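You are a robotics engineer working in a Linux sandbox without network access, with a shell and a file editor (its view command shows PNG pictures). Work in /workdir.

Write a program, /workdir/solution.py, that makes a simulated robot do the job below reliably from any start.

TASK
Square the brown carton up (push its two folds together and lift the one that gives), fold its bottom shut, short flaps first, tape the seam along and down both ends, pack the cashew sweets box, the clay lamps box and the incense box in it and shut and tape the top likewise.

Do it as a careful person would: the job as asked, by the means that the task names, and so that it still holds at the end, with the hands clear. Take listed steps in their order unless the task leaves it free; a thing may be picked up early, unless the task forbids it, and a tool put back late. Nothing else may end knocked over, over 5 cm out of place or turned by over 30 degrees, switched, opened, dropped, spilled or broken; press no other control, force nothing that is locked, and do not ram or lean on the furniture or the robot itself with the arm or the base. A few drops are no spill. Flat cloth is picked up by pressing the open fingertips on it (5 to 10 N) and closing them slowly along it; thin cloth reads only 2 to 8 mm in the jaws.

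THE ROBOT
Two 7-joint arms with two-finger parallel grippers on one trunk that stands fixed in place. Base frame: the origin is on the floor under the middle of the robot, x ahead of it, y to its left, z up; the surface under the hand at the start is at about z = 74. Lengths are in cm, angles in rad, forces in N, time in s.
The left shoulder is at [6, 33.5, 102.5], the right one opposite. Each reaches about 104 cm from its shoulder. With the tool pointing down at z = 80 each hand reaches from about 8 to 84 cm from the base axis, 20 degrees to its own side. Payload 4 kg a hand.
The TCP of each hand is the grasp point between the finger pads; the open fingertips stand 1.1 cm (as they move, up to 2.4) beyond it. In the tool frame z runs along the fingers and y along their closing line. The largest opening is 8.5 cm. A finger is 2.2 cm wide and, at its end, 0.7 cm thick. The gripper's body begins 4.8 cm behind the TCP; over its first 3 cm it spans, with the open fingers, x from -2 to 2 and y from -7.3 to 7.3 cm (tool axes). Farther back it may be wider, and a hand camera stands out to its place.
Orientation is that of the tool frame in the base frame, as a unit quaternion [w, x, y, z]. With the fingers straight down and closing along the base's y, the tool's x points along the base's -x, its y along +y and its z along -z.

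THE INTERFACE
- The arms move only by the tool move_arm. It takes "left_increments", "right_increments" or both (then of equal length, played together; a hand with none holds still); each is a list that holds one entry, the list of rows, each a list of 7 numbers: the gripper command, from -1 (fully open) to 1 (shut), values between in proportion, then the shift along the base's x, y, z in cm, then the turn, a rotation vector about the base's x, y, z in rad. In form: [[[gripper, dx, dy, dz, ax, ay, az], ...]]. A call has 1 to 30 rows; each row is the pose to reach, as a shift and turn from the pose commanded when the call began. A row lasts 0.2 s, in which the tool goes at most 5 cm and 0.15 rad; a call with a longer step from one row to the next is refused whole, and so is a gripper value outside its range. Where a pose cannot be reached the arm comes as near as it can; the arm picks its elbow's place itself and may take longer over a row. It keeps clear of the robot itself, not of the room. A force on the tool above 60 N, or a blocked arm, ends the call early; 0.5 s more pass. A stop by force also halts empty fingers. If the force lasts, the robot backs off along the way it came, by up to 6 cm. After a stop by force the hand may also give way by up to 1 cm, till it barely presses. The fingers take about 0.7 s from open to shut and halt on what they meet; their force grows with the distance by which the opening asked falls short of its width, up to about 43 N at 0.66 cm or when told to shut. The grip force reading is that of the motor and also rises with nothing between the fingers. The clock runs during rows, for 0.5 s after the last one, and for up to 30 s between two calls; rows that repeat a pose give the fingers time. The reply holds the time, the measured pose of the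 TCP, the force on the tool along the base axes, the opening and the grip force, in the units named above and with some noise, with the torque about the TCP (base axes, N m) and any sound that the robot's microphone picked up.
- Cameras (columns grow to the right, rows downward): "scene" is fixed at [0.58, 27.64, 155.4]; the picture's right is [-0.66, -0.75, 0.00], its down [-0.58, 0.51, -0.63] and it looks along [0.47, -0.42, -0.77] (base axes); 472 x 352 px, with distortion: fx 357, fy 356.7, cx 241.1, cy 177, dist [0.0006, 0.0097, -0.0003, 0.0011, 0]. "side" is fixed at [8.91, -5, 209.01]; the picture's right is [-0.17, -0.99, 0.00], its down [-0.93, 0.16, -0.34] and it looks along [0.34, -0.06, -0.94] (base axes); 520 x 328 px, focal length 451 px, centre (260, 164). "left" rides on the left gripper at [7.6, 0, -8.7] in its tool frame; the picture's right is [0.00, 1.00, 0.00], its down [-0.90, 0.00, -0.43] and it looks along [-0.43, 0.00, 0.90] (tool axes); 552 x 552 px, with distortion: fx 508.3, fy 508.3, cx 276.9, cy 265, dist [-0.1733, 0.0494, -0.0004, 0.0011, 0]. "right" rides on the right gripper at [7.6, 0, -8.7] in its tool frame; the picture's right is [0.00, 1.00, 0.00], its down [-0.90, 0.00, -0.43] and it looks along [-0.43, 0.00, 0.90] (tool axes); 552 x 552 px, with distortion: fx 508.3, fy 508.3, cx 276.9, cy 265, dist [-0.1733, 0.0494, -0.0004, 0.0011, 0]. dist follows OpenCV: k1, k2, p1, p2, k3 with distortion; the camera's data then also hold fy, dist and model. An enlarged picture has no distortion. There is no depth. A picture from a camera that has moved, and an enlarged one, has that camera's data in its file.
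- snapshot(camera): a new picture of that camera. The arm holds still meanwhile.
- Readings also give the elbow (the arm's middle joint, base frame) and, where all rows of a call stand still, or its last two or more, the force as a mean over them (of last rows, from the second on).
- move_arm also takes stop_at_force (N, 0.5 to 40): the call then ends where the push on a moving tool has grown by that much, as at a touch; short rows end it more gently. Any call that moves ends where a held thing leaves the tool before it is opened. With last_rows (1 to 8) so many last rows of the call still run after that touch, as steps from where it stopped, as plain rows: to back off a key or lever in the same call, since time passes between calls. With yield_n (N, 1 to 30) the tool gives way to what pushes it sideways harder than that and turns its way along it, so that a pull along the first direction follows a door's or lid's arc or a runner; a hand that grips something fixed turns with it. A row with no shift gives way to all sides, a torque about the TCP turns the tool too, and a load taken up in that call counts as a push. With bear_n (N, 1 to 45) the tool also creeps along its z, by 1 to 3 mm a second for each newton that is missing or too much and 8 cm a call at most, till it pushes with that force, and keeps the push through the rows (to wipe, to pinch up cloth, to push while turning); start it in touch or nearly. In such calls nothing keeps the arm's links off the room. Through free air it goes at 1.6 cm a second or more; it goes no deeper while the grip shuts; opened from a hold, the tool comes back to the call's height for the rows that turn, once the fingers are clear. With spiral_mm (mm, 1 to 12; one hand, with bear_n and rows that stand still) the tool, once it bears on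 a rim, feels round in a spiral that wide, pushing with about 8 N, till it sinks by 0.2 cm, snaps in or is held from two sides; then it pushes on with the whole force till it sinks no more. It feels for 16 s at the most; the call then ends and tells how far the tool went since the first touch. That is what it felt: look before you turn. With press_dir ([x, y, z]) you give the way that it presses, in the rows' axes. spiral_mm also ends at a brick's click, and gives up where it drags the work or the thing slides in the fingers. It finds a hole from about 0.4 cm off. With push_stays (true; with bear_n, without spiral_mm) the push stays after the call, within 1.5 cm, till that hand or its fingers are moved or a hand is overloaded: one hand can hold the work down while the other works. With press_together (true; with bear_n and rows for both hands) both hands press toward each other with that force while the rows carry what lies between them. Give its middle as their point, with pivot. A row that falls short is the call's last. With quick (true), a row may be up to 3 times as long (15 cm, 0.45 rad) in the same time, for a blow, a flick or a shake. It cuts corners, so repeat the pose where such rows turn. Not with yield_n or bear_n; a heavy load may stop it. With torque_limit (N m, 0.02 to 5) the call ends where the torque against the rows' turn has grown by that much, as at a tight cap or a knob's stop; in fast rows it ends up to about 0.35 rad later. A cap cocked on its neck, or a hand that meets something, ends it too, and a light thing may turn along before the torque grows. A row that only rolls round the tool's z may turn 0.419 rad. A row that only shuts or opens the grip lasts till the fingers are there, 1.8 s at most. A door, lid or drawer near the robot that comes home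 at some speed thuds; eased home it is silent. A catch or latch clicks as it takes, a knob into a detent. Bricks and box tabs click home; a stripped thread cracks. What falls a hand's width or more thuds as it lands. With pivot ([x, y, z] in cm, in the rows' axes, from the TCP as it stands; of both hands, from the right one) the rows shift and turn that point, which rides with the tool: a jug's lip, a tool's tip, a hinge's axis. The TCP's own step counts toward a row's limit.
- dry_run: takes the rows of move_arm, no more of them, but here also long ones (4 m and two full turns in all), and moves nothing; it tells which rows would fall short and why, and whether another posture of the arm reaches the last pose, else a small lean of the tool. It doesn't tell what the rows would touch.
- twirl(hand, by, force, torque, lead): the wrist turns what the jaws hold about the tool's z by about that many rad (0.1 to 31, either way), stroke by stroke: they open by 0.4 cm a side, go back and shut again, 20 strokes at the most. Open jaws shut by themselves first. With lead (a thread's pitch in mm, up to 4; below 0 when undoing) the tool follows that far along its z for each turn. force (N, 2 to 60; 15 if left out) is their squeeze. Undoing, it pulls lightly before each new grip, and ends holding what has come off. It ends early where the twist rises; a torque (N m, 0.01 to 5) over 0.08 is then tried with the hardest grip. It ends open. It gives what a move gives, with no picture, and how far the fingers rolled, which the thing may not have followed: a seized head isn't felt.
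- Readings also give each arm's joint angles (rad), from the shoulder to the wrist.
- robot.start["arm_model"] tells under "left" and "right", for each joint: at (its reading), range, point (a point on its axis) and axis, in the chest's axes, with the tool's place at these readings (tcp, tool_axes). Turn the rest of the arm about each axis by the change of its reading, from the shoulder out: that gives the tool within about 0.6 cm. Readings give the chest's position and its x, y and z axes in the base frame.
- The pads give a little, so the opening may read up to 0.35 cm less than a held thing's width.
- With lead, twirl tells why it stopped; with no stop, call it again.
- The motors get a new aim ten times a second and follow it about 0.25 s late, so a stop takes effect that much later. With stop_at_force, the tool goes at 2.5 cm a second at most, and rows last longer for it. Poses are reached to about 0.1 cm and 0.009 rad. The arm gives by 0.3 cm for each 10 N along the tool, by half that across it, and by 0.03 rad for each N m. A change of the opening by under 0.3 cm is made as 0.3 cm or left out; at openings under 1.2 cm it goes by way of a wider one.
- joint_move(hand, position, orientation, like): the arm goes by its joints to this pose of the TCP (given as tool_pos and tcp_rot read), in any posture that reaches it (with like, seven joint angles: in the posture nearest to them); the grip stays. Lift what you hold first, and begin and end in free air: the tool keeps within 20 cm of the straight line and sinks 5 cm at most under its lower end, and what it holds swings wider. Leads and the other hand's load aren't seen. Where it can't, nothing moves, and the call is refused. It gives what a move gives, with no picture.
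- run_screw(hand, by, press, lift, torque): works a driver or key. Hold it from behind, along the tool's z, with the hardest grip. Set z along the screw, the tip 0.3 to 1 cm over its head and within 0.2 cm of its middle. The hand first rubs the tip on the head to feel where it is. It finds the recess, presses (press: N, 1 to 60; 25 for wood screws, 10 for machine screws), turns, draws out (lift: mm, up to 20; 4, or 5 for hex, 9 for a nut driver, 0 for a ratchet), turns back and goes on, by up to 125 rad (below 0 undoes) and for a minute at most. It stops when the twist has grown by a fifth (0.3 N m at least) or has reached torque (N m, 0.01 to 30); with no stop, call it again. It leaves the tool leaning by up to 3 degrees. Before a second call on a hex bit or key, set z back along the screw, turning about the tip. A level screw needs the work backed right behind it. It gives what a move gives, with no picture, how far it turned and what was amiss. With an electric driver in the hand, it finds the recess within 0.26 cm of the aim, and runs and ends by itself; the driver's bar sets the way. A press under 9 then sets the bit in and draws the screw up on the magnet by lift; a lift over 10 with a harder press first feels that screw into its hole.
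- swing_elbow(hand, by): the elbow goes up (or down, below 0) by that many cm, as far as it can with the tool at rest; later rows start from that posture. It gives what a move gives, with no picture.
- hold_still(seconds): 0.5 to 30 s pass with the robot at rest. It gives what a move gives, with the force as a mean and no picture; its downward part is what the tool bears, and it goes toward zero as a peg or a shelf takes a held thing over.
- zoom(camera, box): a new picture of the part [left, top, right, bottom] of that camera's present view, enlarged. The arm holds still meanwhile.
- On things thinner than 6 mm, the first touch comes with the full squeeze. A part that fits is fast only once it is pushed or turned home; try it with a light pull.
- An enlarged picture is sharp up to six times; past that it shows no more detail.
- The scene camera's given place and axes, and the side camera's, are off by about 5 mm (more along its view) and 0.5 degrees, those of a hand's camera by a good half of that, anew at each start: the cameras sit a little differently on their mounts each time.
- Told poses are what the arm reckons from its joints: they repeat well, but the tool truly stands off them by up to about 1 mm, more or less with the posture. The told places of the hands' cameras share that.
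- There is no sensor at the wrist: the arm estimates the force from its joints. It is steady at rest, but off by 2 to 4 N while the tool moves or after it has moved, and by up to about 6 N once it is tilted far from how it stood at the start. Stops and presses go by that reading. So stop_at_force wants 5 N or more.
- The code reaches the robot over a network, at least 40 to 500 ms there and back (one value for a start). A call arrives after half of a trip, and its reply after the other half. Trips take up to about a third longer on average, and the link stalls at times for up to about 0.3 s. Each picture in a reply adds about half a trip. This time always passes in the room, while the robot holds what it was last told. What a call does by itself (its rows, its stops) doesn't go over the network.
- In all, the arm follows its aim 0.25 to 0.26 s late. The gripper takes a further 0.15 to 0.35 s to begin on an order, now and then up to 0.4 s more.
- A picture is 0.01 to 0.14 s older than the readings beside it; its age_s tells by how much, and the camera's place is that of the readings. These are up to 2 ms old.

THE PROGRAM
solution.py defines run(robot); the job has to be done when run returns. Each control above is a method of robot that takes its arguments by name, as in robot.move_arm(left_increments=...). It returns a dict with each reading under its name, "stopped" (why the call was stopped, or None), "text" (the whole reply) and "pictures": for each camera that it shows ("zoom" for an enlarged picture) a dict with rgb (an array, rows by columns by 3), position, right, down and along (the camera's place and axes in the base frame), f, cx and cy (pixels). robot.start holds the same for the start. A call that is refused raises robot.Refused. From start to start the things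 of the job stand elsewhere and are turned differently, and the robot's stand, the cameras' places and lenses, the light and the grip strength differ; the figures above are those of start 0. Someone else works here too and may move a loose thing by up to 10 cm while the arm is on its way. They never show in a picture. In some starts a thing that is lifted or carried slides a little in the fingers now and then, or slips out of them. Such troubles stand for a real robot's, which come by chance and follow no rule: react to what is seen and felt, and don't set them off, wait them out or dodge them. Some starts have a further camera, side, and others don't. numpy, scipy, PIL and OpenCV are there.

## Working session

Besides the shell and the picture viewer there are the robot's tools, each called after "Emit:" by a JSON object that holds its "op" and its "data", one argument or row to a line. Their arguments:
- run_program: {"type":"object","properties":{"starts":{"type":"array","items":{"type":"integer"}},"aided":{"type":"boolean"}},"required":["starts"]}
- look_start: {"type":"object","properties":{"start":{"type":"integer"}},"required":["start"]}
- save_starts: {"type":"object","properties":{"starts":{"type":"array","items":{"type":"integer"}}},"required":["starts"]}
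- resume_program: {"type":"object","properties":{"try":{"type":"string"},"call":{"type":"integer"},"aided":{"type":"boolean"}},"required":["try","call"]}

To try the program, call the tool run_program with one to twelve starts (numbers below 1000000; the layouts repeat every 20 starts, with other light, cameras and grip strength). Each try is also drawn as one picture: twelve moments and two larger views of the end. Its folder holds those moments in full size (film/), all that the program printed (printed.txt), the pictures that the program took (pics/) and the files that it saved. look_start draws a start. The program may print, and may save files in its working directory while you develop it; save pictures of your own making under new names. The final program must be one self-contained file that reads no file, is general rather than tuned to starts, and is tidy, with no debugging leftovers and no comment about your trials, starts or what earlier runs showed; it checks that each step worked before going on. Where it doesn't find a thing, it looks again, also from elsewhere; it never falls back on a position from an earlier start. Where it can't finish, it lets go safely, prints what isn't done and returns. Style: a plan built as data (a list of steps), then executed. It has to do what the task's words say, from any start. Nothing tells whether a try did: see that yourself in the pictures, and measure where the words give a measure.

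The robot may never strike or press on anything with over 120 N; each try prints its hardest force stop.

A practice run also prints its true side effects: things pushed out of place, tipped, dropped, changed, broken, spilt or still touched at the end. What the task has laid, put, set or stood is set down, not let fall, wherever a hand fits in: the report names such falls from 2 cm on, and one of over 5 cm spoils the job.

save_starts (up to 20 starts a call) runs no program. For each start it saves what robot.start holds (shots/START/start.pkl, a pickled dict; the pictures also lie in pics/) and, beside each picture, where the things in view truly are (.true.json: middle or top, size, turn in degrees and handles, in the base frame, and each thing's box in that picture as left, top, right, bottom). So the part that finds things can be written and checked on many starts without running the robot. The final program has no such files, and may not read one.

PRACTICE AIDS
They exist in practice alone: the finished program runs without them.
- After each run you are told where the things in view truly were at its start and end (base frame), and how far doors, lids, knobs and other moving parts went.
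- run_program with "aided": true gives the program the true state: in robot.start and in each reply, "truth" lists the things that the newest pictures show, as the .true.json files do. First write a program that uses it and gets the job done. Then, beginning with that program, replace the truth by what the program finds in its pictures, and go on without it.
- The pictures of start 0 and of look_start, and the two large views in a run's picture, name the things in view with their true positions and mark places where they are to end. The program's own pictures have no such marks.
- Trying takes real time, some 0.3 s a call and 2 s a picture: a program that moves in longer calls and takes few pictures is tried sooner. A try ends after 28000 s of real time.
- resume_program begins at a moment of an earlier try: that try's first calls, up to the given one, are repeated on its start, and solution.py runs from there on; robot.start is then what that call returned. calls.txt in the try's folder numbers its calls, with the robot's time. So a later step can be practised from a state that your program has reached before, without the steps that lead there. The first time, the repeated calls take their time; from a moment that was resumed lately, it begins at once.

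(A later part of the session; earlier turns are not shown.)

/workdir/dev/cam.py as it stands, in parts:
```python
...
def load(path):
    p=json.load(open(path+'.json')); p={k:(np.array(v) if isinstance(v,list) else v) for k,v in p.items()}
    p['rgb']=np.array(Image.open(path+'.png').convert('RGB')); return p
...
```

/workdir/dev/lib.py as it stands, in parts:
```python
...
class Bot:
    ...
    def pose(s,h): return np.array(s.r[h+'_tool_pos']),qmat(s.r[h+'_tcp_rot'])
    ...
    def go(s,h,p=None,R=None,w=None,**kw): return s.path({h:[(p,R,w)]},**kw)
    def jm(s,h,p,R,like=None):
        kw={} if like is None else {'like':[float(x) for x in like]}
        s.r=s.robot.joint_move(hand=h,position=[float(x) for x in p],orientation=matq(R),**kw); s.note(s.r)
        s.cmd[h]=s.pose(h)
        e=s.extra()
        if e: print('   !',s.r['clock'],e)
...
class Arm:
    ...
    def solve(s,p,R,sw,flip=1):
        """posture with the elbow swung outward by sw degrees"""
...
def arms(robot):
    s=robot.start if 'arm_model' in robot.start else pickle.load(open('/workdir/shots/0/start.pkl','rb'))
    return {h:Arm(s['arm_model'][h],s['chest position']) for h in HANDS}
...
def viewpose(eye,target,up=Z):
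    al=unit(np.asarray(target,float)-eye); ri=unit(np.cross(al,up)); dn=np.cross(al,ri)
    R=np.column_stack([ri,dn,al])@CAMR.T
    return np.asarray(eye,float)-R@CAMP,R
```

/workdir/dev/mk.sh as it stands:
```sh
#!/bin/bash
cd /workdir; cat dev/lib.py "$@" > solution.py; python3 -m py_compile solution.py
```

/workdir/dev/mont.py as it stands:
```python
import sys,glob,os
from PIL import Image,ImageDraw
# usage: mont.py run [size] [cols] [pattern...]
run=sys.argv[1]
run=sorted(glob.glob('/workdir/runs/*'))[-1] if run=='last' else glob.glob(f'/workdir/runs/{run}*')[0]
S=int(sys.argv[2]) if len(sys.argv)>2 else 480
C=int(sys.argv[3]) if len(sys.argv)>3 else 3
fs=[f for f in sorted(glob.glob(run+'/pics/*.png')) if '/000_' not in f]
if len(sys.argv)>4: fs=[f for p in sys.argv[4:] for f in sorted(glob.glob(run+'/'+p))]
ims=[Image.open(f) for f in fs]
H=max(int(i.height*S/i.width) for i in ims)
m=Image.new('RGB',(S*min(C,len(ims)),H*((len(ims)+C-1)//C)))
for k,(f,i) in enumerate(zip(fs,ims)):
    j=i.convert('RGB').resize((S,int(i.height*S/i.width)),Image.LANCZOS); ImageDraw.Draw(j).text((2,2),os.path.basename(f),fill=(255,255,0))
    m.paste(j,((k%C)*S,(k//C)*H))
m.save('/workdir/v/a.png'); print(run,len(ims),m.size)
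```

View /workdir/start0/pics/000_side.png

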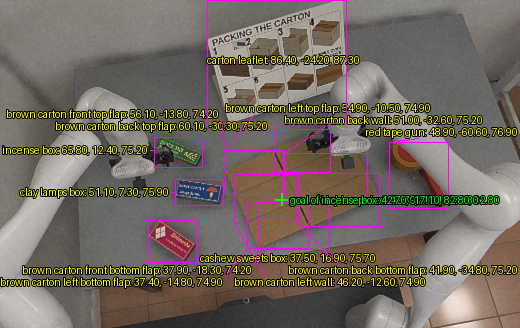

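View /workdir/start0/pics/000_scene.png

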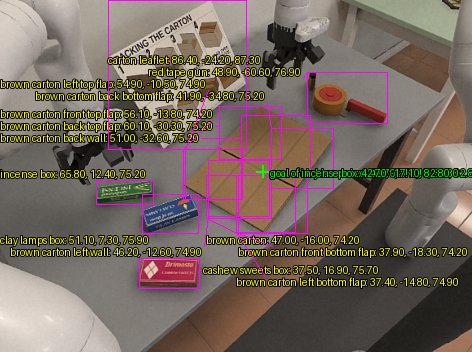

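```bash
cd /workdir && for r in 009 010 011 012; do echo "#### $r"; awk '/^def run/,0' runs/${r}_start13/solution.py; head -c 2500 runs/${r}_start13/printed.txt; done; python3 - <<'E'
import pickle
s=pickle.load(open('shots/13/start.pkl','rb'))
print(s.keys()); print(s['text'][:1500]); print({k:(v if k!='rgb' else v.shape) for k,v in s['pictures']['left'].items()}); print(s['arm_model'])
E
```

```text
#### 009
def run(robot):
    b=Bot(robot)
    def lw(): return b.truth['left wall']['now']
    def short(tag): print(tag,b.pose('left')[0],b.force('left'),b.pose('right')[0],b.force('right'),lw(),b.truth['brown carton']['tilt'])
    for lean,w,hl,hr in ((0,0,0.2,0.25),(30,8.5,0.42,0.95)):
        c=b.truth['brown carton']; C=np.array(c['centre']); C[2]=74; u=rot(Z,c['yaw'])@X; v=np.cross(Z,u)
        RL=frame(rot(v,-lean)@-Z,x=-v)
        RR=frame(rot(v,lean)@-Z,x=-v)
        e=np.array([0,4.25,1.1]) if w else np.array([0,-0.7,2.4])
        tcl=lambda tip: tip-RL@e
        tcr=lambda tip: tip-RR@(e*[1,-1,1])
        tl=C-12.6*u+hl*Z
        tr=C+29.6*u+hr*Z
        b.path({'left':[(tcl(tl+4*Z),RL,w)],'right':[(tcr(tr+4*Z),RR,w)]})
        b.path({'left':[(tcl(tl),RL,w)],'right':[(tcr(tr),RR,w)]},v=1.0)
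        short(f'--- {lean} {w} down')
        for k in range(12):
            b.path({'left':[(b.cmd['left'][0]+0.5*u,)],'right':[(b.cmd['right'][0]-0.5*u,)]},v=0.25); short(f'push {k}')
            if abs(b.force('right')[1])>12:
                b.path({'right':[(b.cmd['right'][0]+0.4*Z,)]},v=0.2); short(' lift')
            if b.r['stopped'] or abs(b.force('right')[1])>40 or lw()>5: break
        if lw()>5: break
        b.path({'left':[(tcl(tl),)],'right':[(tcr(tr),)]},v=1.0)
        b.path({'left':[(tcl(tl+4*Z),)],'right':[(tcr(tr+4*Z),)]})
    b.snap('scene')
--- 0 0 down [46.48  6.77 76.59] [1.3 1.  2.1] [ 46.47 -36.79  76.62] [0.5 0.3 1.2] 2.0 0
push 0 [46.55  6.36 76.64] [0.7 2.9 1.3] [ 46.5  -36.4   76.68] [ 0.7 -2.9  0.6] 2.0 0
push 1 [46.56  6.31 76.66] [ 0.  10.9  2.8] [ 46.49 -36.38  76.69] [  0.4 -10.8   0.7] 2.0 0
push 2 [46.61  6.27 76.64] [ 0.2 17.   5.6] [ 46.45 -36.35  76.7 ] [  0.9 -18.3   2.1] 2.0 0
 lift [46.62  6.28 76.64] [ 0.3 17.   5.4] [ 46.44 -36.33  77.08] [  0.9 -17.4  -1.5] 2.0 1
push 3 [46.65  6.23 76.65] [-1.6 23.8 10.1] [ 46.45 -36.3   77.11] [  0.8 -25.4  -1.1] 2.0 1
 lift [46.66  6.23 76.65] [-1.5 23.8 10. ] [ 46.45 -36.27  77.43] [  1.9 -25.7  -0.4] 2.0 1
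push 4 [46.67  6.18 76.71] [-1.2 28.9 11.4] [ 46.42 -36.25  77.5 ] [  2.4 -32.6   0.6] 4.6 0
 lift [46.68  6.18 76.72] [-1.  28.5 10.9] [ 46.38 -36.18  77.97] [  1.8 -31.6   0.5] 6.2 0
#### 010
def run(robot):
    b=Bot(robot); b.w={'left':0,'right':0}
    u=-Y
    def lw(): return b.truth['left wall']['now']
    def short(tag): print(tag,b.pose('left')[0],b.force('left'),b.pose('right')[0],b.force('right'),lw(),b.truth['brown carton']['tilt'],b.truth['brown carton']['centre'])
    def off(th):
        t=np.radians(th)
        return (17*np.cos(t)+0.35*np.sin(t))*u+(17*np.sin(t)-0.35*np.cos(t)-min(th,60)/60*1.2)*Z
    r0=b.cmd['right'][0]; l0=b.cmd['left'][0]; RL0=b.cmd['left'][1]
    rel=lambda th: np.interp(th,[6,10,15,25,40],[0,0.7,1.2,1.6,1.8])
    def lp(th):
        R=rot(X,-np.interp(th,[25,70],[0,55]))@RL0
        return (l0-rel(th)*u+2.4*RL0[:,2]-2.4*R[:,2]+np.interp(th,[25,70],[0,0.6])*Z,R)
    last=6
    for th in (8,10,15,25,35,45,60,75,90,100,90,80,70,60,50,40):
        ts=np.linspace(last,th,4)[1:]
        b.path({'right':[(r0+off(t)-off(6)+rel(t)*u,) for t in ts],'left':[lp(t if th>last else 100) for t in ts]}); last=th
        short(f'th {th}')
        if th in (45,100): b.snap('scene')
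    b.wait(10); short('wait')
    b.snap('scene')
th 8 [46.71  6.2  76.7 ] [-1.1 24.9  9.7] [ 46.41 -36.13  78.48] [ -0.3 -27.5   0.4] 8.0 0 [46.6, -6.1, 74.2]
th 10 [46.71  6.22 76.7 ] [-1.1 20.9  8.5] [ 46.41 -36.05  78.99] [  1.6 -21.7   0. ] 9.8 0 [46.6, -6.1, 74.2]
th 15 [46.68  6.28 76.71] [-0.1 14.1  6.1] [ 46.4  -35.79  80.3 ] [  1.6 -13.2   0.1] 14.3 0 [46.6, -6.1, 74.2]
th 25 [46.67  6.39 76.78] [ 1.5 10.1  7.1] [ 46.4  -34.93  82.94] [ 3.1 -9.5 -1.4] 23.7 0 [46.6, -6.2, 74.2]
th 35 [46.54  6.91 76.56] [ 0.4  7.6 -0.8] [ 46.5 -33.6  85.4] [ 2.1 -9.2 -0.7] 33.0 0 [46.5, -6.2, 74.2]
th 45 [46.51  7.45 76.56] [ 0.4  8.4 -1.4] [ 46.55 -31.8   87.57] [ 1.2 -9.7  1.4] 43.0 1 [46.5, -6.0, 74.3]
th 60 [46.58  8.1  76.35] [ 1.2  6.  -0.7] [ 46.56 -28.46  90.33] [ 1.5 -9.8  8.2] 58.3 2 [46.5, -5.9, 74.5]
th 75 [46.56  8.33 76.17] [ 2.3  5.2 -1.3] [ 46.57 -24.13  92.27] [ 1.8 -9.8 12.2] 75.3 2 [46.5, -5.9, 74.7]
th 90 [46.63  8.41 76.18] [ 3.1  5.3 -1.4] [ 46.6  -19.43  93.1 ] [-0.9 -4.1 14.4] 92.1 3 [46.6, -6.0, 74.7]
th 100 [46.6   8.22 76.2 ] [ 3.2  2.2 -1. ] [ 46.61 -16.29  92.87] [-0.5  0.1 13.8] 103.9 3 [46.6, -6.3, 74.8]
th 90 [46.51  8.12 76.26] [ 3.9  0.7 -0.9] [ 46.61 -19.29  93.12] [ 0.   1.3 14.9] 93.6 3 [46.6, -6.3, 74.7]
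th 80 [46.48  8.09 76.25] [ 3.2 -0.3 -0.8] [ 46.64 -22.49  92.8 ] [ 0.5 -2.9 14.8] 82.6 2 [46.5, -6.3, 74.7]
th 70 [46.5   8.09 76.26] [ 3.2 -0.8 -0.7] [ 46.66 -25.53  91.95] [ 1.8 -5.  15.9] 71.7 2 [46.6, -6.3, 74.7]
th 60 [46.52  8.19 76.25] [ 2.4  2.2 -0.3] [ 46.66 -28.21  90.4 ] [ 3.5 -6.8  9.6] 60.6 3 [46.5, -6.0, 74.7]
th 50 [46.55  8.21 76.27] [ 2.6  2.5 -0.1] [ 46.59 -30.59  88.55] [ 2.6 -5.1  6. ] 50.5 3 [46.5, -6.0, 74.7]
th 40 [46.56  8.21 76.27] [2.6 2.6 0.1] [ 46.53 -32.46  86.49] [ 0.7 -1.6  2.4] 41.3 3 [46.5, -6.0, 74.7]
wait [46.56  8.21 76.28] [2.6 2.3 0. ] [ 46.5  -32.48  86.47] [ 0.7 -1.8  2.5] 41.3 3 [46.5, -6.0, 74.7]
#### 011
def run(robot):
    b=Bot(robot); b.w={'left':0,'right':0}
    u=-Y
    def lw(): return b.truth['left wall']['now']
    def short(tag): print(tag,b.pose('left')[0],b.force('left'),b.pose('right')[0],b.force('right'),lw(),b.truth['brown carton']['tilt'],b.truth['brown carton']['centre'])
    b.go('left',b.cmd['left'][0]+2*Y,v=0.5); short('left off')
    for k in range(4):
        b.go('right',b.cmd['right'][0]+0.3*Z); short('up')
    b.go('right',b.cmd['right'][0]+3*Z); short('up')
    for k in range(3):
        b.wait(10); short('wait')
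    b.snap('scene')
left off [46.49 10.08 76.34] [ 2.6 -0.9  3.3] [ 46.6  -16.25  92.84] [-0.5  0.5 14. ] 101.2 0 [46.6, -6.3, 74.2]
up [46.51 10.09 76.3 ] [ 2.7 -1.1  1.8] [ 46.6  -16.32  92.86] [1.2 0.1 8.3] 100.9 0 [46.6, -6.3, 74.2]
up [46.51 10.08 76.3 ] [ 2.  -1.4  1.4] [ 46.59 -16.46  92.9 ] [1.1 0.6 4.6] 100.5 0 [46.6, -6.3, 74.2]
up [46.51 10.08 76.3 ] [ 1.8 -1.4  1.3] [ 46.45 -16.54  93.04] [ 0.3  0.6 -0.1] 97.5 0 [46.5, -5.6, 74.2]
up [46.51 10.08 76.3 ] [ 2.1 -1.4  1. ] [ 46.47 -16.58  93.34] [ 0.4  0.3 -1.3] 93.6 0 [46.5, -4.6, 74.2]
up [46.52 10.07 76.31] [ 3.6 -1.1  1.2] [ 46.5  -16.54  96.4 ] [ 0.4 -0.6 -1.9] 40.6 0 [46.5, -4.4, 74.2]
wait [46.52 10.08 76.3 ] [ 3.5 -1.2  1.4] [ 46.5  -16.54  96.37] [ 0.6 -0.5 -1.9] 39.5 0 [46.5, -4.4, 74.2]
wait [46.52 10.08 76.3 ] [ 3.5 -1.   1.4] [ 46.5  -16.54  96.37] [ 0.5 -0.6 -1.9] 39.5 0 [46.5, -4.4, 74.2]
wait [46.52 10.08 76.3 ] [ 3.6 -1.1  1.5] [ 46.49 -16.54  96.37] [ 0.5 -0.8 -1.9] 39.5 0 [46.5, -4.4, 74.2]
#### 012
def run(robot):
    b=Bot(robot); b.w={'left':0,'right':0}
    u=-Y
    def lw(): return 180-b.truth['back wall']['now']
    def short(tag): print(tag,b.pose('right')[0],b.force('right'),round(lw(),1),b.truth['brown carton']['tilt'],b.truth['brown carton']['centre'])
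    b.go('left',b.cmd['left'][0]+14*Y+12*Z,v=1.5); b.go('left',b.cmd['left'][0]+5*Y+12*Z); short('left off')
    def off(th):
        t=np.radians(th)
        return 17*np.cos(t)*u+17*np.sin(t)*Z
    r0=b.cmd['right'][0]
    last=101
    for th in (110,120,130,140,150,140,130,120,110,100,95,90):
        ts=np.linspace(last,th,4)[1:]
        b.path({'right':[(r0+off(t)-off(101)+(1.2 if th<last else 0.3)*Z,) for t in ts]}); last=th
        short(f'th {th}')
    b.go('right',b.cmd['right'][0]+3*Z); short('up')
    for k in range(2):
        b.wait(10); short('wait')
    b.snap('scene')
   ! 36.7 ['the left upper arm leant on something, up to 67 N', 'hardest press of base, trunk or arm so far: 66 N', 'stops so far: 1', 'stopped in row 13 (left hand): the arm was blocked (upper arm on something outside); the commanded pose is now the measured one']
   ! 38.9 ['the left upper arm leant on something, up to 57 N', 'hardest press of base, trunk or arm so far: 66 N', 'stops so far: 2', 'stopped in row 3 (left hand): the arm was blocked (upper arm on something outside); the commanded pose is now the measured one']
left off [ 46.49 -16.2   93.04] [ 0.5 -1.   0.9] 96.8 0 [46.5, -5.0, 74.2]
   ! 40.6 ['hardest press of base, trunk or arm so far: 66 N', 'stops so far: 2']
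th 110 [ 46.49 -13.46  92.85] [ 0.4 -3.5  4.5] 101.1 0 [46.5, -3.6, 74.2]
   ! 42.1 ['hardest press of base, trunk or arm so far: 66 N', 'stops so far: 2']
th 120 [ 46.51 -10.44  92.02] [-0.6  1.6 13.2] 111.8 0 [46.5, -3.6, 74.2]
   ! 43.7 ['hardest press of base, trunk or arm so far: 66 N', 'stops so far: 2']
th 130 [46.57 -8.73 89.79] [ 1.5 -6.2  4.8] 131.6 4 [46.6, -6.0, 75.0]
   ! 45.4 ['hardest press of base, trunk or arm so far: 66 N', 'stops so far: 2']
th 140 [46.86 -7.77 89.2 ] [ -4.9 -29.2  35.9] 135.0 4 [46.9, -5.8, 75.0]
   ! 46.9 ['the left upper arm leant on something, up to 9 N', 'hardest press of base, trunk or arm so far: 66 N', 'stops so far: 3, the hardest at 67 N', 'stopped in row 3 (right hand): the force on the tool passed its limit at 67 N (the readings are from after the stop); the commanded pose is now the measured one']
th 150 [46.92 -7.72 89.16] [ 0.6 -2.6  3.3] 134.8 3 [46.9, -5.8, 74.9]
   ! 48.6 ['the left upper arm leant on something, up to 40 N', 'hardest press of base, trunk or arm so far: 66 N', 'stops so far: 3, the hardest at 67 N']
th 140 [46.98 -7.32 89.08] [  5.6 -16.6  13. ] 135.0 3 [47.0, -5.7, 74.8]
   ! 50.3 ['the left upper arm leant on something, up to 36 N', 'hardest press of base, trunk or arm so far: 66 N', 'stops so far: 3, the hardest at 67 N']
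th 130 [46.43 -8.43 90.53] [ 2.4  0.6 -1.9] 124.0 0 [46.5, -4.8, 74.2]
   ! 51.9 ['hardest press of base, trunk or arm so far: 66 N', 'stops so far: 3, the hardest at 67 N']
th 120 [ 46.44 -10.87  92.23] [ 1.2  0.2 -2.4] 113.9 0 [46.5, -4.8, 74.2]
   ! 53.5 ['hardest press of base, trunk or arm so far: 66 N', 'stops so far: 3, the hardest at 67 N']
th 110 [ 46.4  -13.56  93.45] [ 1.  -0.4 -0.1] 103.0 0 [46.5, -4.8, 74.2]
   ! 55.1 ['hardest press of base, trunk or arm so far: 66 N', 'stops sodict_keys(['stopped', 'text', 'clock', 'left_tool_pos', 'left_tcp_rot', 'left_contact_force', 'left_moment', 'left_width', 'left_grip_force', 'left_joint angles', 'left_elbow', 'right_tool_pos', 'right_tcp_rot', 'right_contact_force', 'right_moment', 'right_width', 'right_grip_force', 'right_joint angles', 'right_elbow', 'chest position', 'chest axes', 'pictures', 'arm_model'])
clock: 0.0
left_tool_pos: [49.07, 23.42, 104.1]
left_tcp_rot: [0.0, -0.001, 1.0, 0.0]
left_contact_force: [0.0, 0.0, 0.0]
left_moment: [0.0, 0.0, 0.0]
left_width: 8.51
left_grip_force: 0.0
left_joint angles: [-0.492, 0.607, -1.241, 1.45, 0.572, 1.485, 2.402]
left_elbow: [26.2, 45.0, 137.4]
right_tool_pos: [43.91, -13.71, 106.41]
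right_tcp_rot: [0.0, 0.0, 1.0, 0.001]
right_contact_force: [0.0, 0.0, 0.0]
right_moment: [0.0, 0.0, 0.0]
right_width: 8.51
right_grip_force: 0.1
right_joint angles: [-0.012, 0.353, -0.689, 1.454, 0.223, 1.414, 2.461]
right_elbow: [20.2, -33.91, 142.1]
chest position: [-0.0, 0.0, 102.5]
chest axes: [[1.0, 0.0004, 0.0], [-0.0004, 1.0, 0.0], [0.0, 0.0, 1.0]]
{'position': array([ 41.38,  23.39, 112.77]), 'right': array([-3.1e-03,  1.0e+00, -6.0e-04]), 'down': array([0.902 , 0.003 , 0.4317]), 'along': array([ 4.317e-01,  8.000e-04, -9.020e-01]), 'f': 508.3, 'cx': 276.9, 'cy': 265.0, 'fy': 508.3, 'dist': array([-0.1733,  0.0494, -0.0004,  0.0011,  0.    ]), 'model': 'radial', 'age_s': 0.019, 'rgb': (552, 552, 3)}
{'left': {'at': [-0.49131, 0.60685, -1.24023, 1.45072, 0.57229, 1.48458, 2.40157], 'range': [[-3.05433, 3.05433], [-2.19911, 2.19911], [-3.05433, 3.05433], [0.03491, 2.53073], [-3.05433, 3.05433], [-2.04204, 2.04204], [-3.05433, 3.05433]], 'point': [[6.0, 33.0, -12.84], [5.75, 33.47, 0.0], [16.02, 39.7, 17.28], [26.26, 44.94, 34.91], [41.28, 30.54, 33.47], [49.07, 23.42, 32.57], [49.07, 23.41, 15.82]], 'axis': [[0.0, 0.0, -1.0], [-0.4718, 0.8817, 0.0], [0.5028, 0.269, 0.8215], [0.5319, 0.6528, -0.5393], [0.7367, -0.6708, -0.0854], [0.6733, 0.7394, 0.0004], [0.0008, -0.0003, -1.0]], 'slides': [False, False, False, False, False, False, False], 'tcp': [49.08, 23.4, 1.62], 'tool_axes': [[-1.0, -0.0014, -0.0008], [-0.0014, 1.0, -0.0003], [0.0008, -0.0003, -1.0]]}, 'right': {'at': [-0.01257, 0.35308, -0.68993, 1.45368, 0.22427, 1.41372, 2.46022], 'range': [[-3.05433, 3.05433], [-2.19911, 2.19911], [-3.05433, 3.05433], [0.03491, 2.53073], [-3.05433, 3.05433], [-2.04204, 2.04204], [-3.05433, 3.05433]], 'point': [[6.0, -33.0, -12.84], [5.99, -33.54, 0.0], [13.26, -34.27, 19.74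], [20.16, -33.86, 39.62], [35.77, -20.39, 36.53], [43.89, -13.78, 34.88], [43.89, -13.75, 18.14]], 'axis': [[0.0, 0.0, 1.0], [0.0125, 0.9999, 0.0], [-0.3457, 0.0043, -0.9383], [-0.5875, 0.7787, 0.2201], [-0.7671, -0.6225, 0.1552], [-0.6301, 0.7765, 0.0004], [-0.0008, -0.0011, 1.0]], 'slides': [False, False, False, False, False, False, False], 'tcp': [43.9, -13.73, 3.93], 'tool_axes': [[-1.0, -0.0004, -0.0008], [-0.0004, 1.0, 0.0011], [0.0008, 0.0011, -1.0]]}}
```

```bash
cd /workdir && for r in runs/0*; do echo $r $(ls $r/pics | grep -c png) $(ls $r/pics | grep -E 'left|right' | grep png | grep -v ^000 | tr '\n' ' '); done; ls v
```

```text
runs/002_start0 10 005_right.png
runs/003_start0 10 002_right.png 004_right.png 012_right.png 014_right.png 016_right.png
runs/004_start13 9
runs/005_start13 8
runs/006_start13 8
runs/007_start13 11 004_right.png 022_left.png 024_right.png
runs/008_start13 1
runs/009_start13 5
runs/010_start13 3
runs/011_start13 1
runs/012_start13 1
runs/013_start13 8 010_right.png 015_right.png
runs/014_start13 3
runs/015_start13 3
runs/016_start13 3 096_left.png
runs/017_start13 3
runs/018_start13 0
runs/019_start13 0
runs/020_start13 0
runs/021_start13 3
runs/022_start13 2 147_left.png
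runs/023_start13 4 163_right.png
runs/024_start13 3
runs/025_start13 2
runs/026_start13 1 173_left.png
runs/027_start13 1 168_left.png
a.png
all_scene0.png
all_scene1.png
all_side0.png
all_side1.pngls: cannot access 'runs/018_start13/pics': No such file or directory
ls: cannot access 'runs/018_start13/pics': No such file or directory
ls: cannot access 'runs/019_start13/pics': No such file or directory
ls: cannot access 'runs/019_start13/pics': No such file or directory
ls: cannot access 'runs/020_start13/pics': No such file or directory
ls: cannot access 'runs/020_start13/pics': No such file or directory
```

```bash
cd /workdir && python3 - <<'E'
from PIL import Image
fs=['runs/002_start0/pics/005_right.png','runs/003_start0/pics/002_right.png','runs/003_start0/pics/004_right.png','runs/007_start13/pics/004_right.png','runs/016_start13/pics/096_left.png','runs/022_start13/pics/147_left.png','runs/023_start13/pics/163_right.png','runs/026_start13/pics/173_left.png','runs/027_start13/pics/168_left.png']
m=Image.new('RGB',(1500,1500))
for k,f in enumerate(fs): m.paste(Image.open(f).convert('RGB').resize((500,500)),((k%3)*500,(k//3)*500))
m.save('v/a.png')
E
ls runs/002_start0/pics runs/003_start0/pics | grep png
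```

```text
000_left.png
000_right.png
000_scene.png
000_side.png
001_zoom.png
002_zoom.png
003_zoom.png
005_right.png
006_zoom.png
007_zoom.png
000_left.png
000_right.png
000_scene.png
000_side.png
002_right.png
004_right.png
005_zoom.png
012_right.png
014_right.png
016_right.png
```

View /workdir/v/a.png

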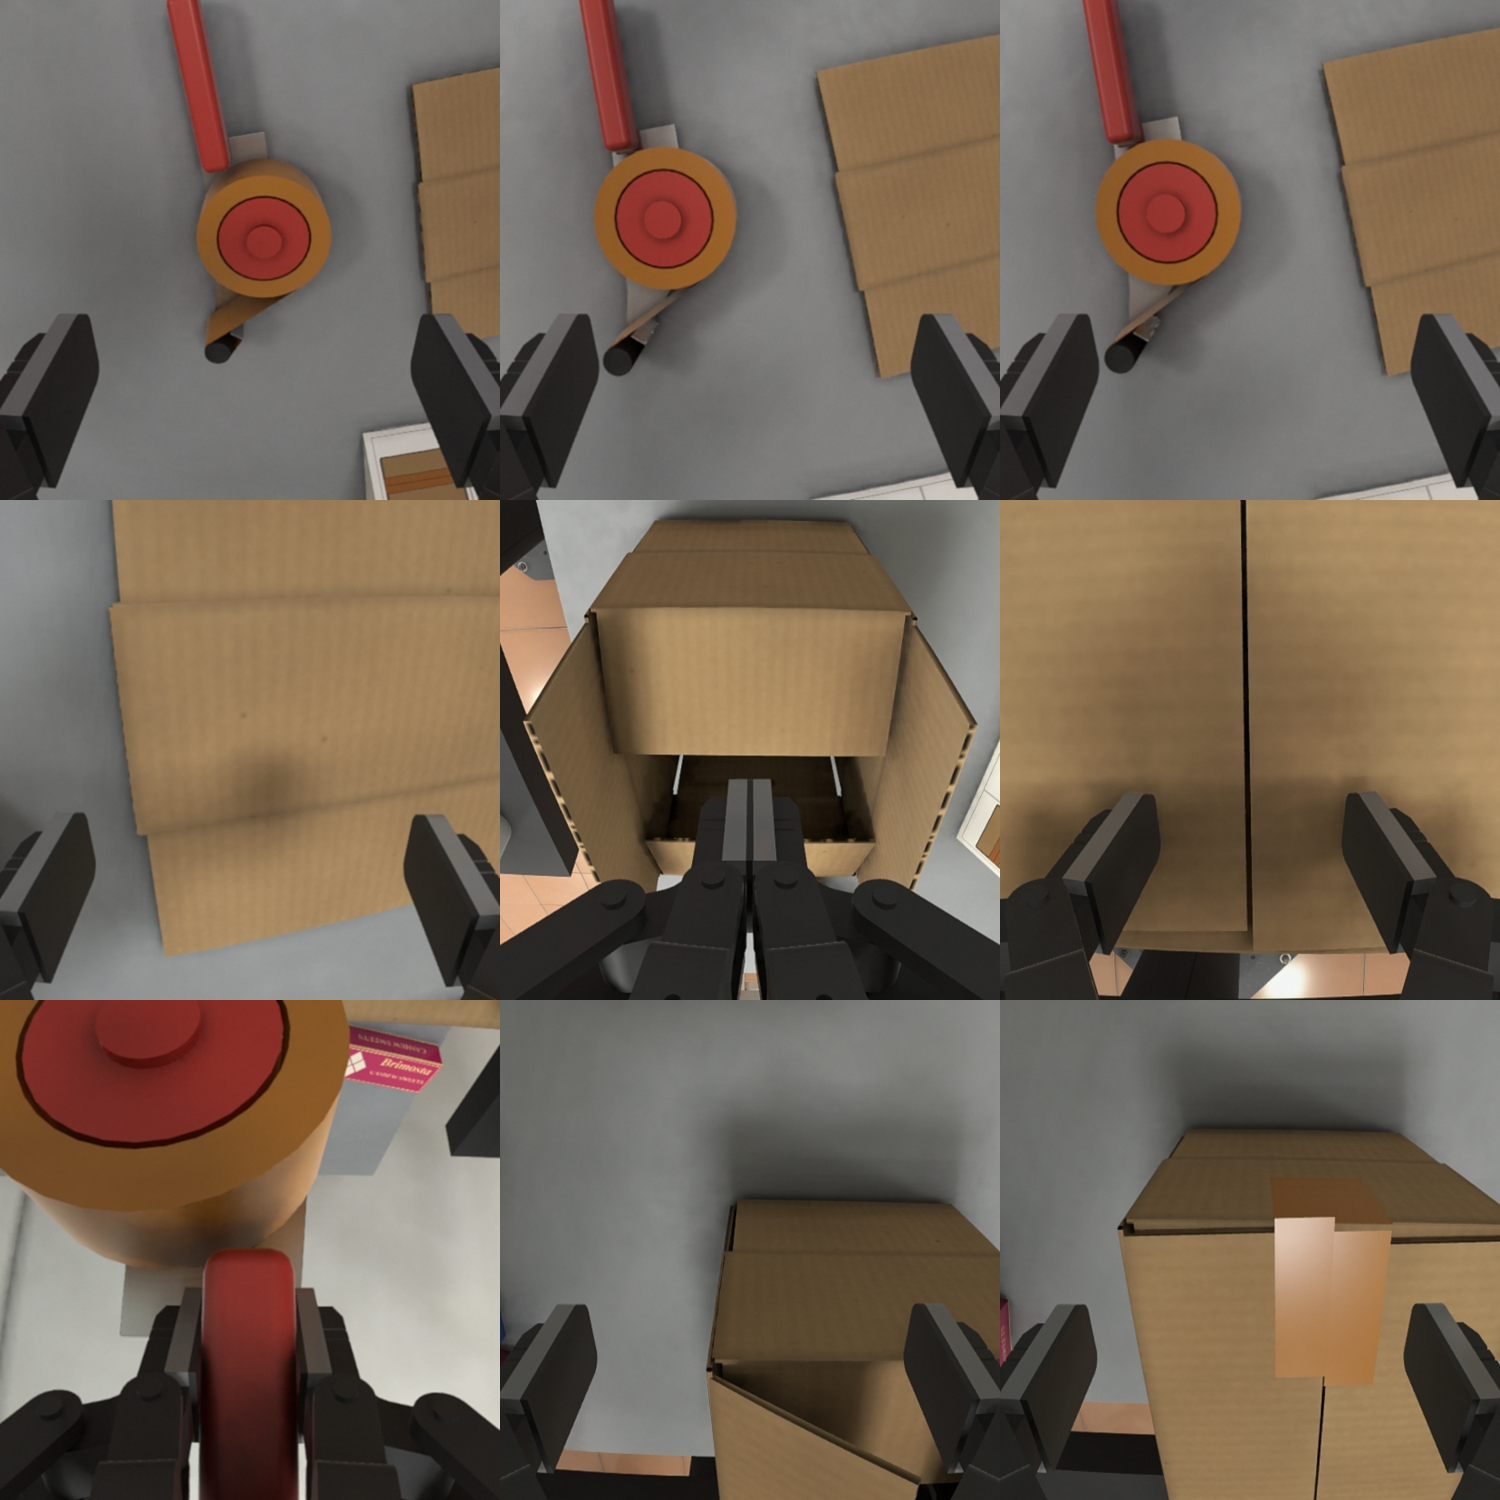

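```bash
cd /workdir && python3 dev/mont.py 002 640 2 'pics/001_zoom.png' 'pics/002_zoom.png' 'pics/003_zoom.png' 'pics/006_zoom.png'; sed -n 1,40p runs/024_start13/printed.txt | cut -c1-220; awk '/^def run/,0' runs/024_start13/solution.py; awk '/^def run/,0' runs/025_start13/solution.py; cut -c1-200 runs/025_start13/printed.txt
```

```text
/workdir/runs/002_start0 4 (1280, 1280)
   ! 448.3 ['stopped in row 4 (left hand): the held thing left the tool; the commanded pose is now the measured one']
left up [ 1.9  0.9 -0.4] [ 47.7 -10.1  94.1] [ 1.3  2.5 -2.9] [-0.29  0.19  0.27] [90.4, 90.3] [44.5, -10.2, 92.1] 90 []
left on [ 2.2 -0.4 11.5] [ 47.9 -10.1  94.1] [ 0.9  2.7 -4. ] [-0.29  0.09  0.15] [90.3, 90.3] [44.5, -10.3, 92.1] 90 []
z95 [ 2.2 -0.4 11.2] [ 48.2 -10.   94.9] [ 0.2  1.9 -4.9] [-0.31  0.14  0.  ] [90.3, 90.3] [44.5, -10.3, 92.1] 90 []
z96 [ 1.9 -0.6 11.5] [ 48.2 -10.   96. ] [ 1.6  1.5 -5.2] [-0.21  0.34  0.16] [90.3, 90.3] [44.5, -10.3, 92.1] 90 []
z97.5 [ 2.  -0.5 11.7] [ 48.3 -10.   97.5] [-0.1  3.  -5.1] [-0.23  0.13  0.04] [90.3, 90.3] [44.5, -10.3, 92.1] 90 []
z99 [ 2.2 -0.4 11.6] [ 48.2 -10.1  98.9] [ 0.2  3.  -5.2] [-0.19  0.11  0.11] [90.3, 90.3] [44.5, -10.3, 92.1] 90 []
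z101 [ 2.2 -0.2 11.7] [ 48.3 -10.1 101.1] [ 0.5  2.7 -5.5] [-0.27  0.11  0.04] [90.3, 90.3] [44.5, -10.3, 92.1] 90 []
x46 [ 2.  -0.2 11.6] [ 46.3 -10.  101. ] [ 2.7  3.1 -3.5] [-0.39  0.39  0.35] [90.3, 90.3] [44.5, -10.3, 92.1] 90 []
x44 [ 2.2 -0.4 11.4] [ 44.2 -10.  101. ] [ 3.1  2.6 -4. ] [-0.31  0.38  0.33] [90.3, 90.3] [44.5, -10.3, 92.1] 90 []
def run(robot):
    setup(robot); y=-10.1
    b.go('left',b.cmd['left'][0]+6*Z,v=1); short('left up')
    R=rot(X,-45)@DOWN
    L=lambda z:(np.array([42,-3.5,z])-2.4*R[:,2]+0.45*Z,R,0)
    b.path({'left':[L(98),L(93.5)]}); b.path({'left':[L(92.3)]},v=0.4); short('left on')
    for z in (95,96,97.5,99,101):
        b.path({'right':[gun([48,y,z])]},v=0.4); short(f'z{z}')
    zoom_at(b,'scene',sc,[49,-10,96],55)
    for x in (46,44):
        b.path({'right':[gun([x,y,101])]},v=0.4); short(f'x{x}')
    zoom_at(b,'scene',sc,[49,-10,96],55); zoom_at(b,'side',sd,[50,-10,93],55)
def run(robot):
    setup(robot); y=-10.2
    b.go('left',b.cmd['left'][0]+6*Z,w=8.5,v=1); short('left up')
    R=rot(X,-45)@DOWN
    L=lambda x,z:(np.array([x,-3.5,z])-2.4*R[:,2]+0.45*Z,R,0)
    b.path({'left':[L(40,98),L(45,97),L(45,93.5)]}); b.path({'left':[L(45,92.2)]},v=0.4); short('left on')
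    for x in (40,33):
        b.path({'right':[gun([x,y,93.6])]},v=0.6); short(f'x{x}')
    for x,z in ((32,93.5),(31.4,93),(31.2,92.3),(31.2,91.7),(31.2,91),(31.2,90.5),(31.2,90)):
        b.path({'right':[gun([x,y,z])]},v=0.3); short(f'x{x} {z}')
        if b.force('right')[2]>8: break
    zoom_at(b,'scene',sc,[33,-10,92],55); zoom_at(b,'side',sd,[33,-10,92],45)
left up [3.2 0.4 0. ] [ 47.9 -10.1  94.1] [2.2 2.5 3.5] [-0.25  0.31  0.2 ] [90.4, 90.3] [44.5, -10.3, 92.1] 90 []
left on [-0.9  2.7 31.9] [ 47.9 -10.2  94.1] [1.9 1.6 3. ] [-0.26  0.28  0.2 ] [90.3, 90.3] [44.5, -10.4, 92.1] 90 []
   ! 457.9 ['heard: rip, rip']
x40 [-0.6  2.3 32. ] [ 40. -10.  94.] [2.8 2.8 9.9] [-0.06  0.37  0.23] [90.3, 90.3] [44.5, -10.4, 92.1] 90 []
   ! 461.2 ['heard: rip, rip']
x33 [-0.5  1.5 31.6] [ 32.9 -10.1  94. ] [ 3.8  3.1 12.4] [-0.24  0.49  0.25] [90.3, 90.3] [44.5, -10.5, 92.1] 89 []
x32 93.5 [-0.4  1.6 32. ] [ 31.8 -10.2  93.2] [ 1.   2.3 -5.1] [-0.16  0.39  0.19] [90.3, 90.3] [44.5, -10.5, 92.1] 89 []
x31.4 93 [-0.7  1.7 32.3] [ 31.4 -10.3  92.6] [ 1.6  2.9 -3.6] [-0.35  0.32  0.23] [90.3, 90.3] [44.5, -10.5, 92.1] 89 []
x31.2 92.3 [-0.6  1.6 32.1] [ 31.2 -10.3  91.9] [ 1.1  1.9 -3.6] [-0.29  0.17  0.22] [90.3, 90.3] [44.5, -10.5, 92.1] 89 []
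   ! 467.7 ['heard: snap']
x31.2 91.7 [-0.5  2.5 32.5] [ 31.2 -10.2  91.8] [-0.6 -0.2  6.4] [-0.17  0.28  0.12] [90.3, 90.3] [44.5, -10.4, 92.1] 89 []
x31.2 91 [-0.6  3.4 32.4] [ 31.3 -10.2  91.7] [-1.5 -1.6 18.2] [-0.1   0.52  0.05] [90.3, 90.3] [44.5, -10.4, 92.1] 90 []
```

View /workdir/v/a.png

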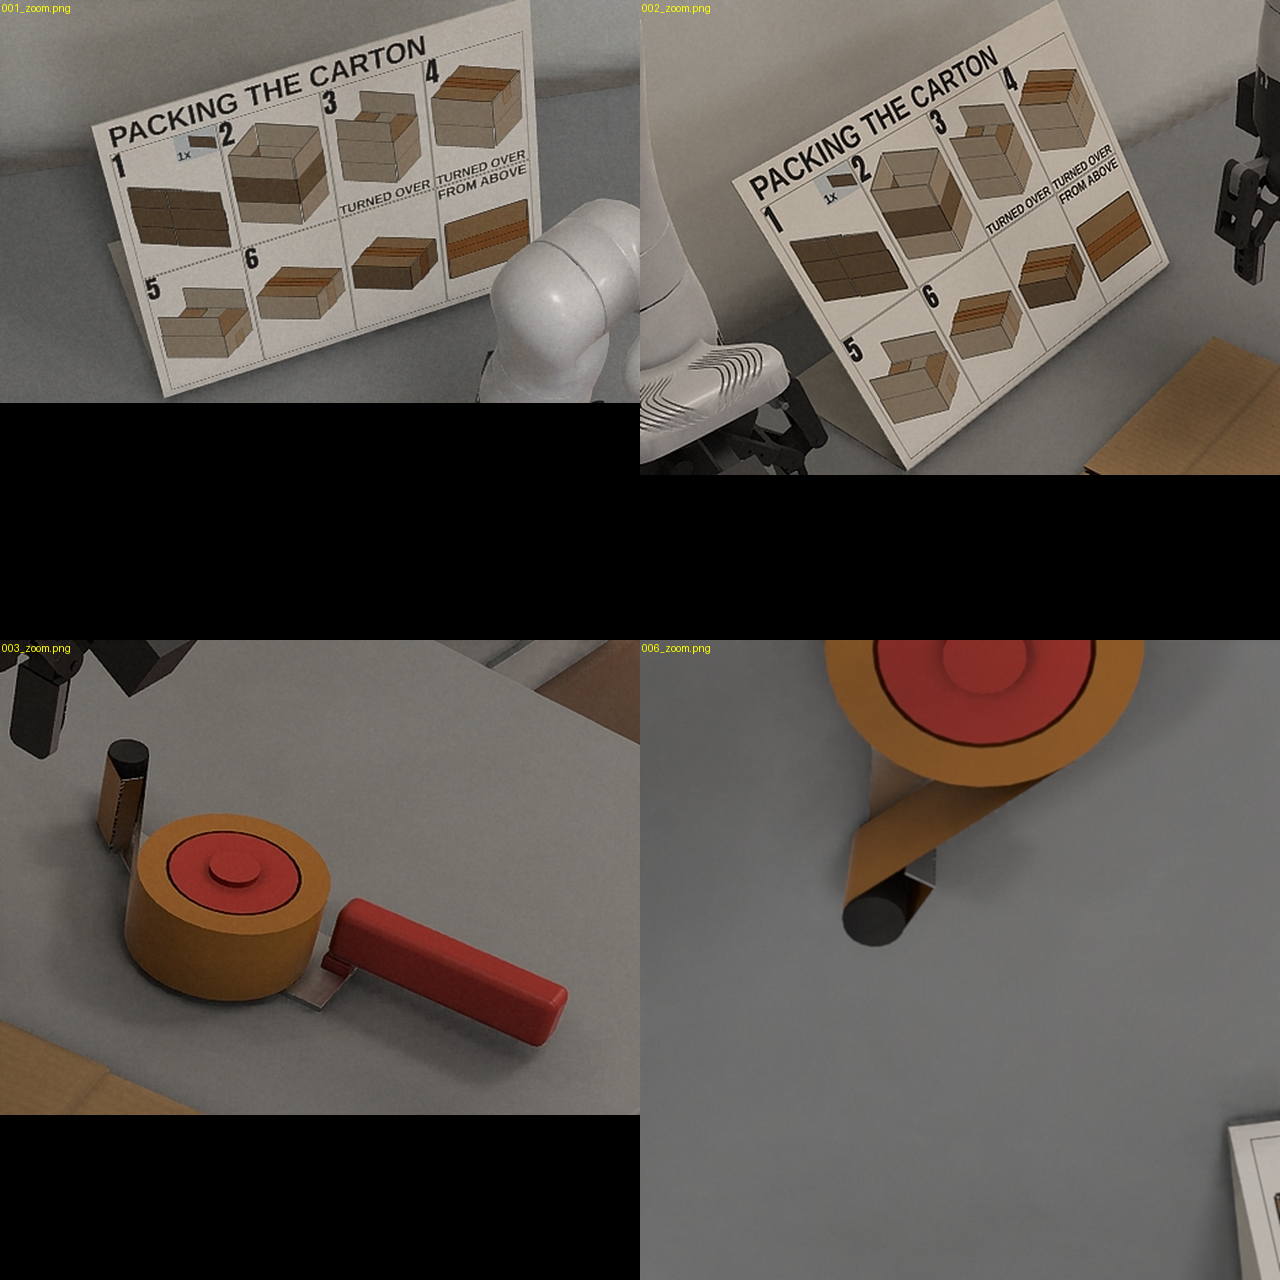

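```bash
cd /workdir && cat > dev/e12.py <<'E'
def run(robot):
    t0=time.time()
    b=Bot(robot); A=arms(robot)
    def look(h,eye,target,first=False):
        p,R=viewpose(np.array(eye,float),target,up=X)
        if first: b.jm(h,p,R,like=A[h].solve(p,R,0))
        else: b.go(h,p,R,v=4.5,a=0.14)
    out=[]
    def snap(h):
        pic=b.snap(h); out.append((h,pic,b.pose(h)))
    look('left',(52,16,140),(52,16,74),True)
    look('right',(48,-25,140),(48,-25,74),True)
    snap('left'); snap('right')
    look('right',(48,-55,130),(48,-55,74)); snap('right')
    pickle.dump((out,b.truth),open('survey.pkl','wb'))
    print(round(t0)%10000,round(time.time()-t0),b.r['clock'],b.r['left_elbow'],b.r['right_elbow'])
E
dev/mk.sh dev/e12.py
```

```text
(no output)
```

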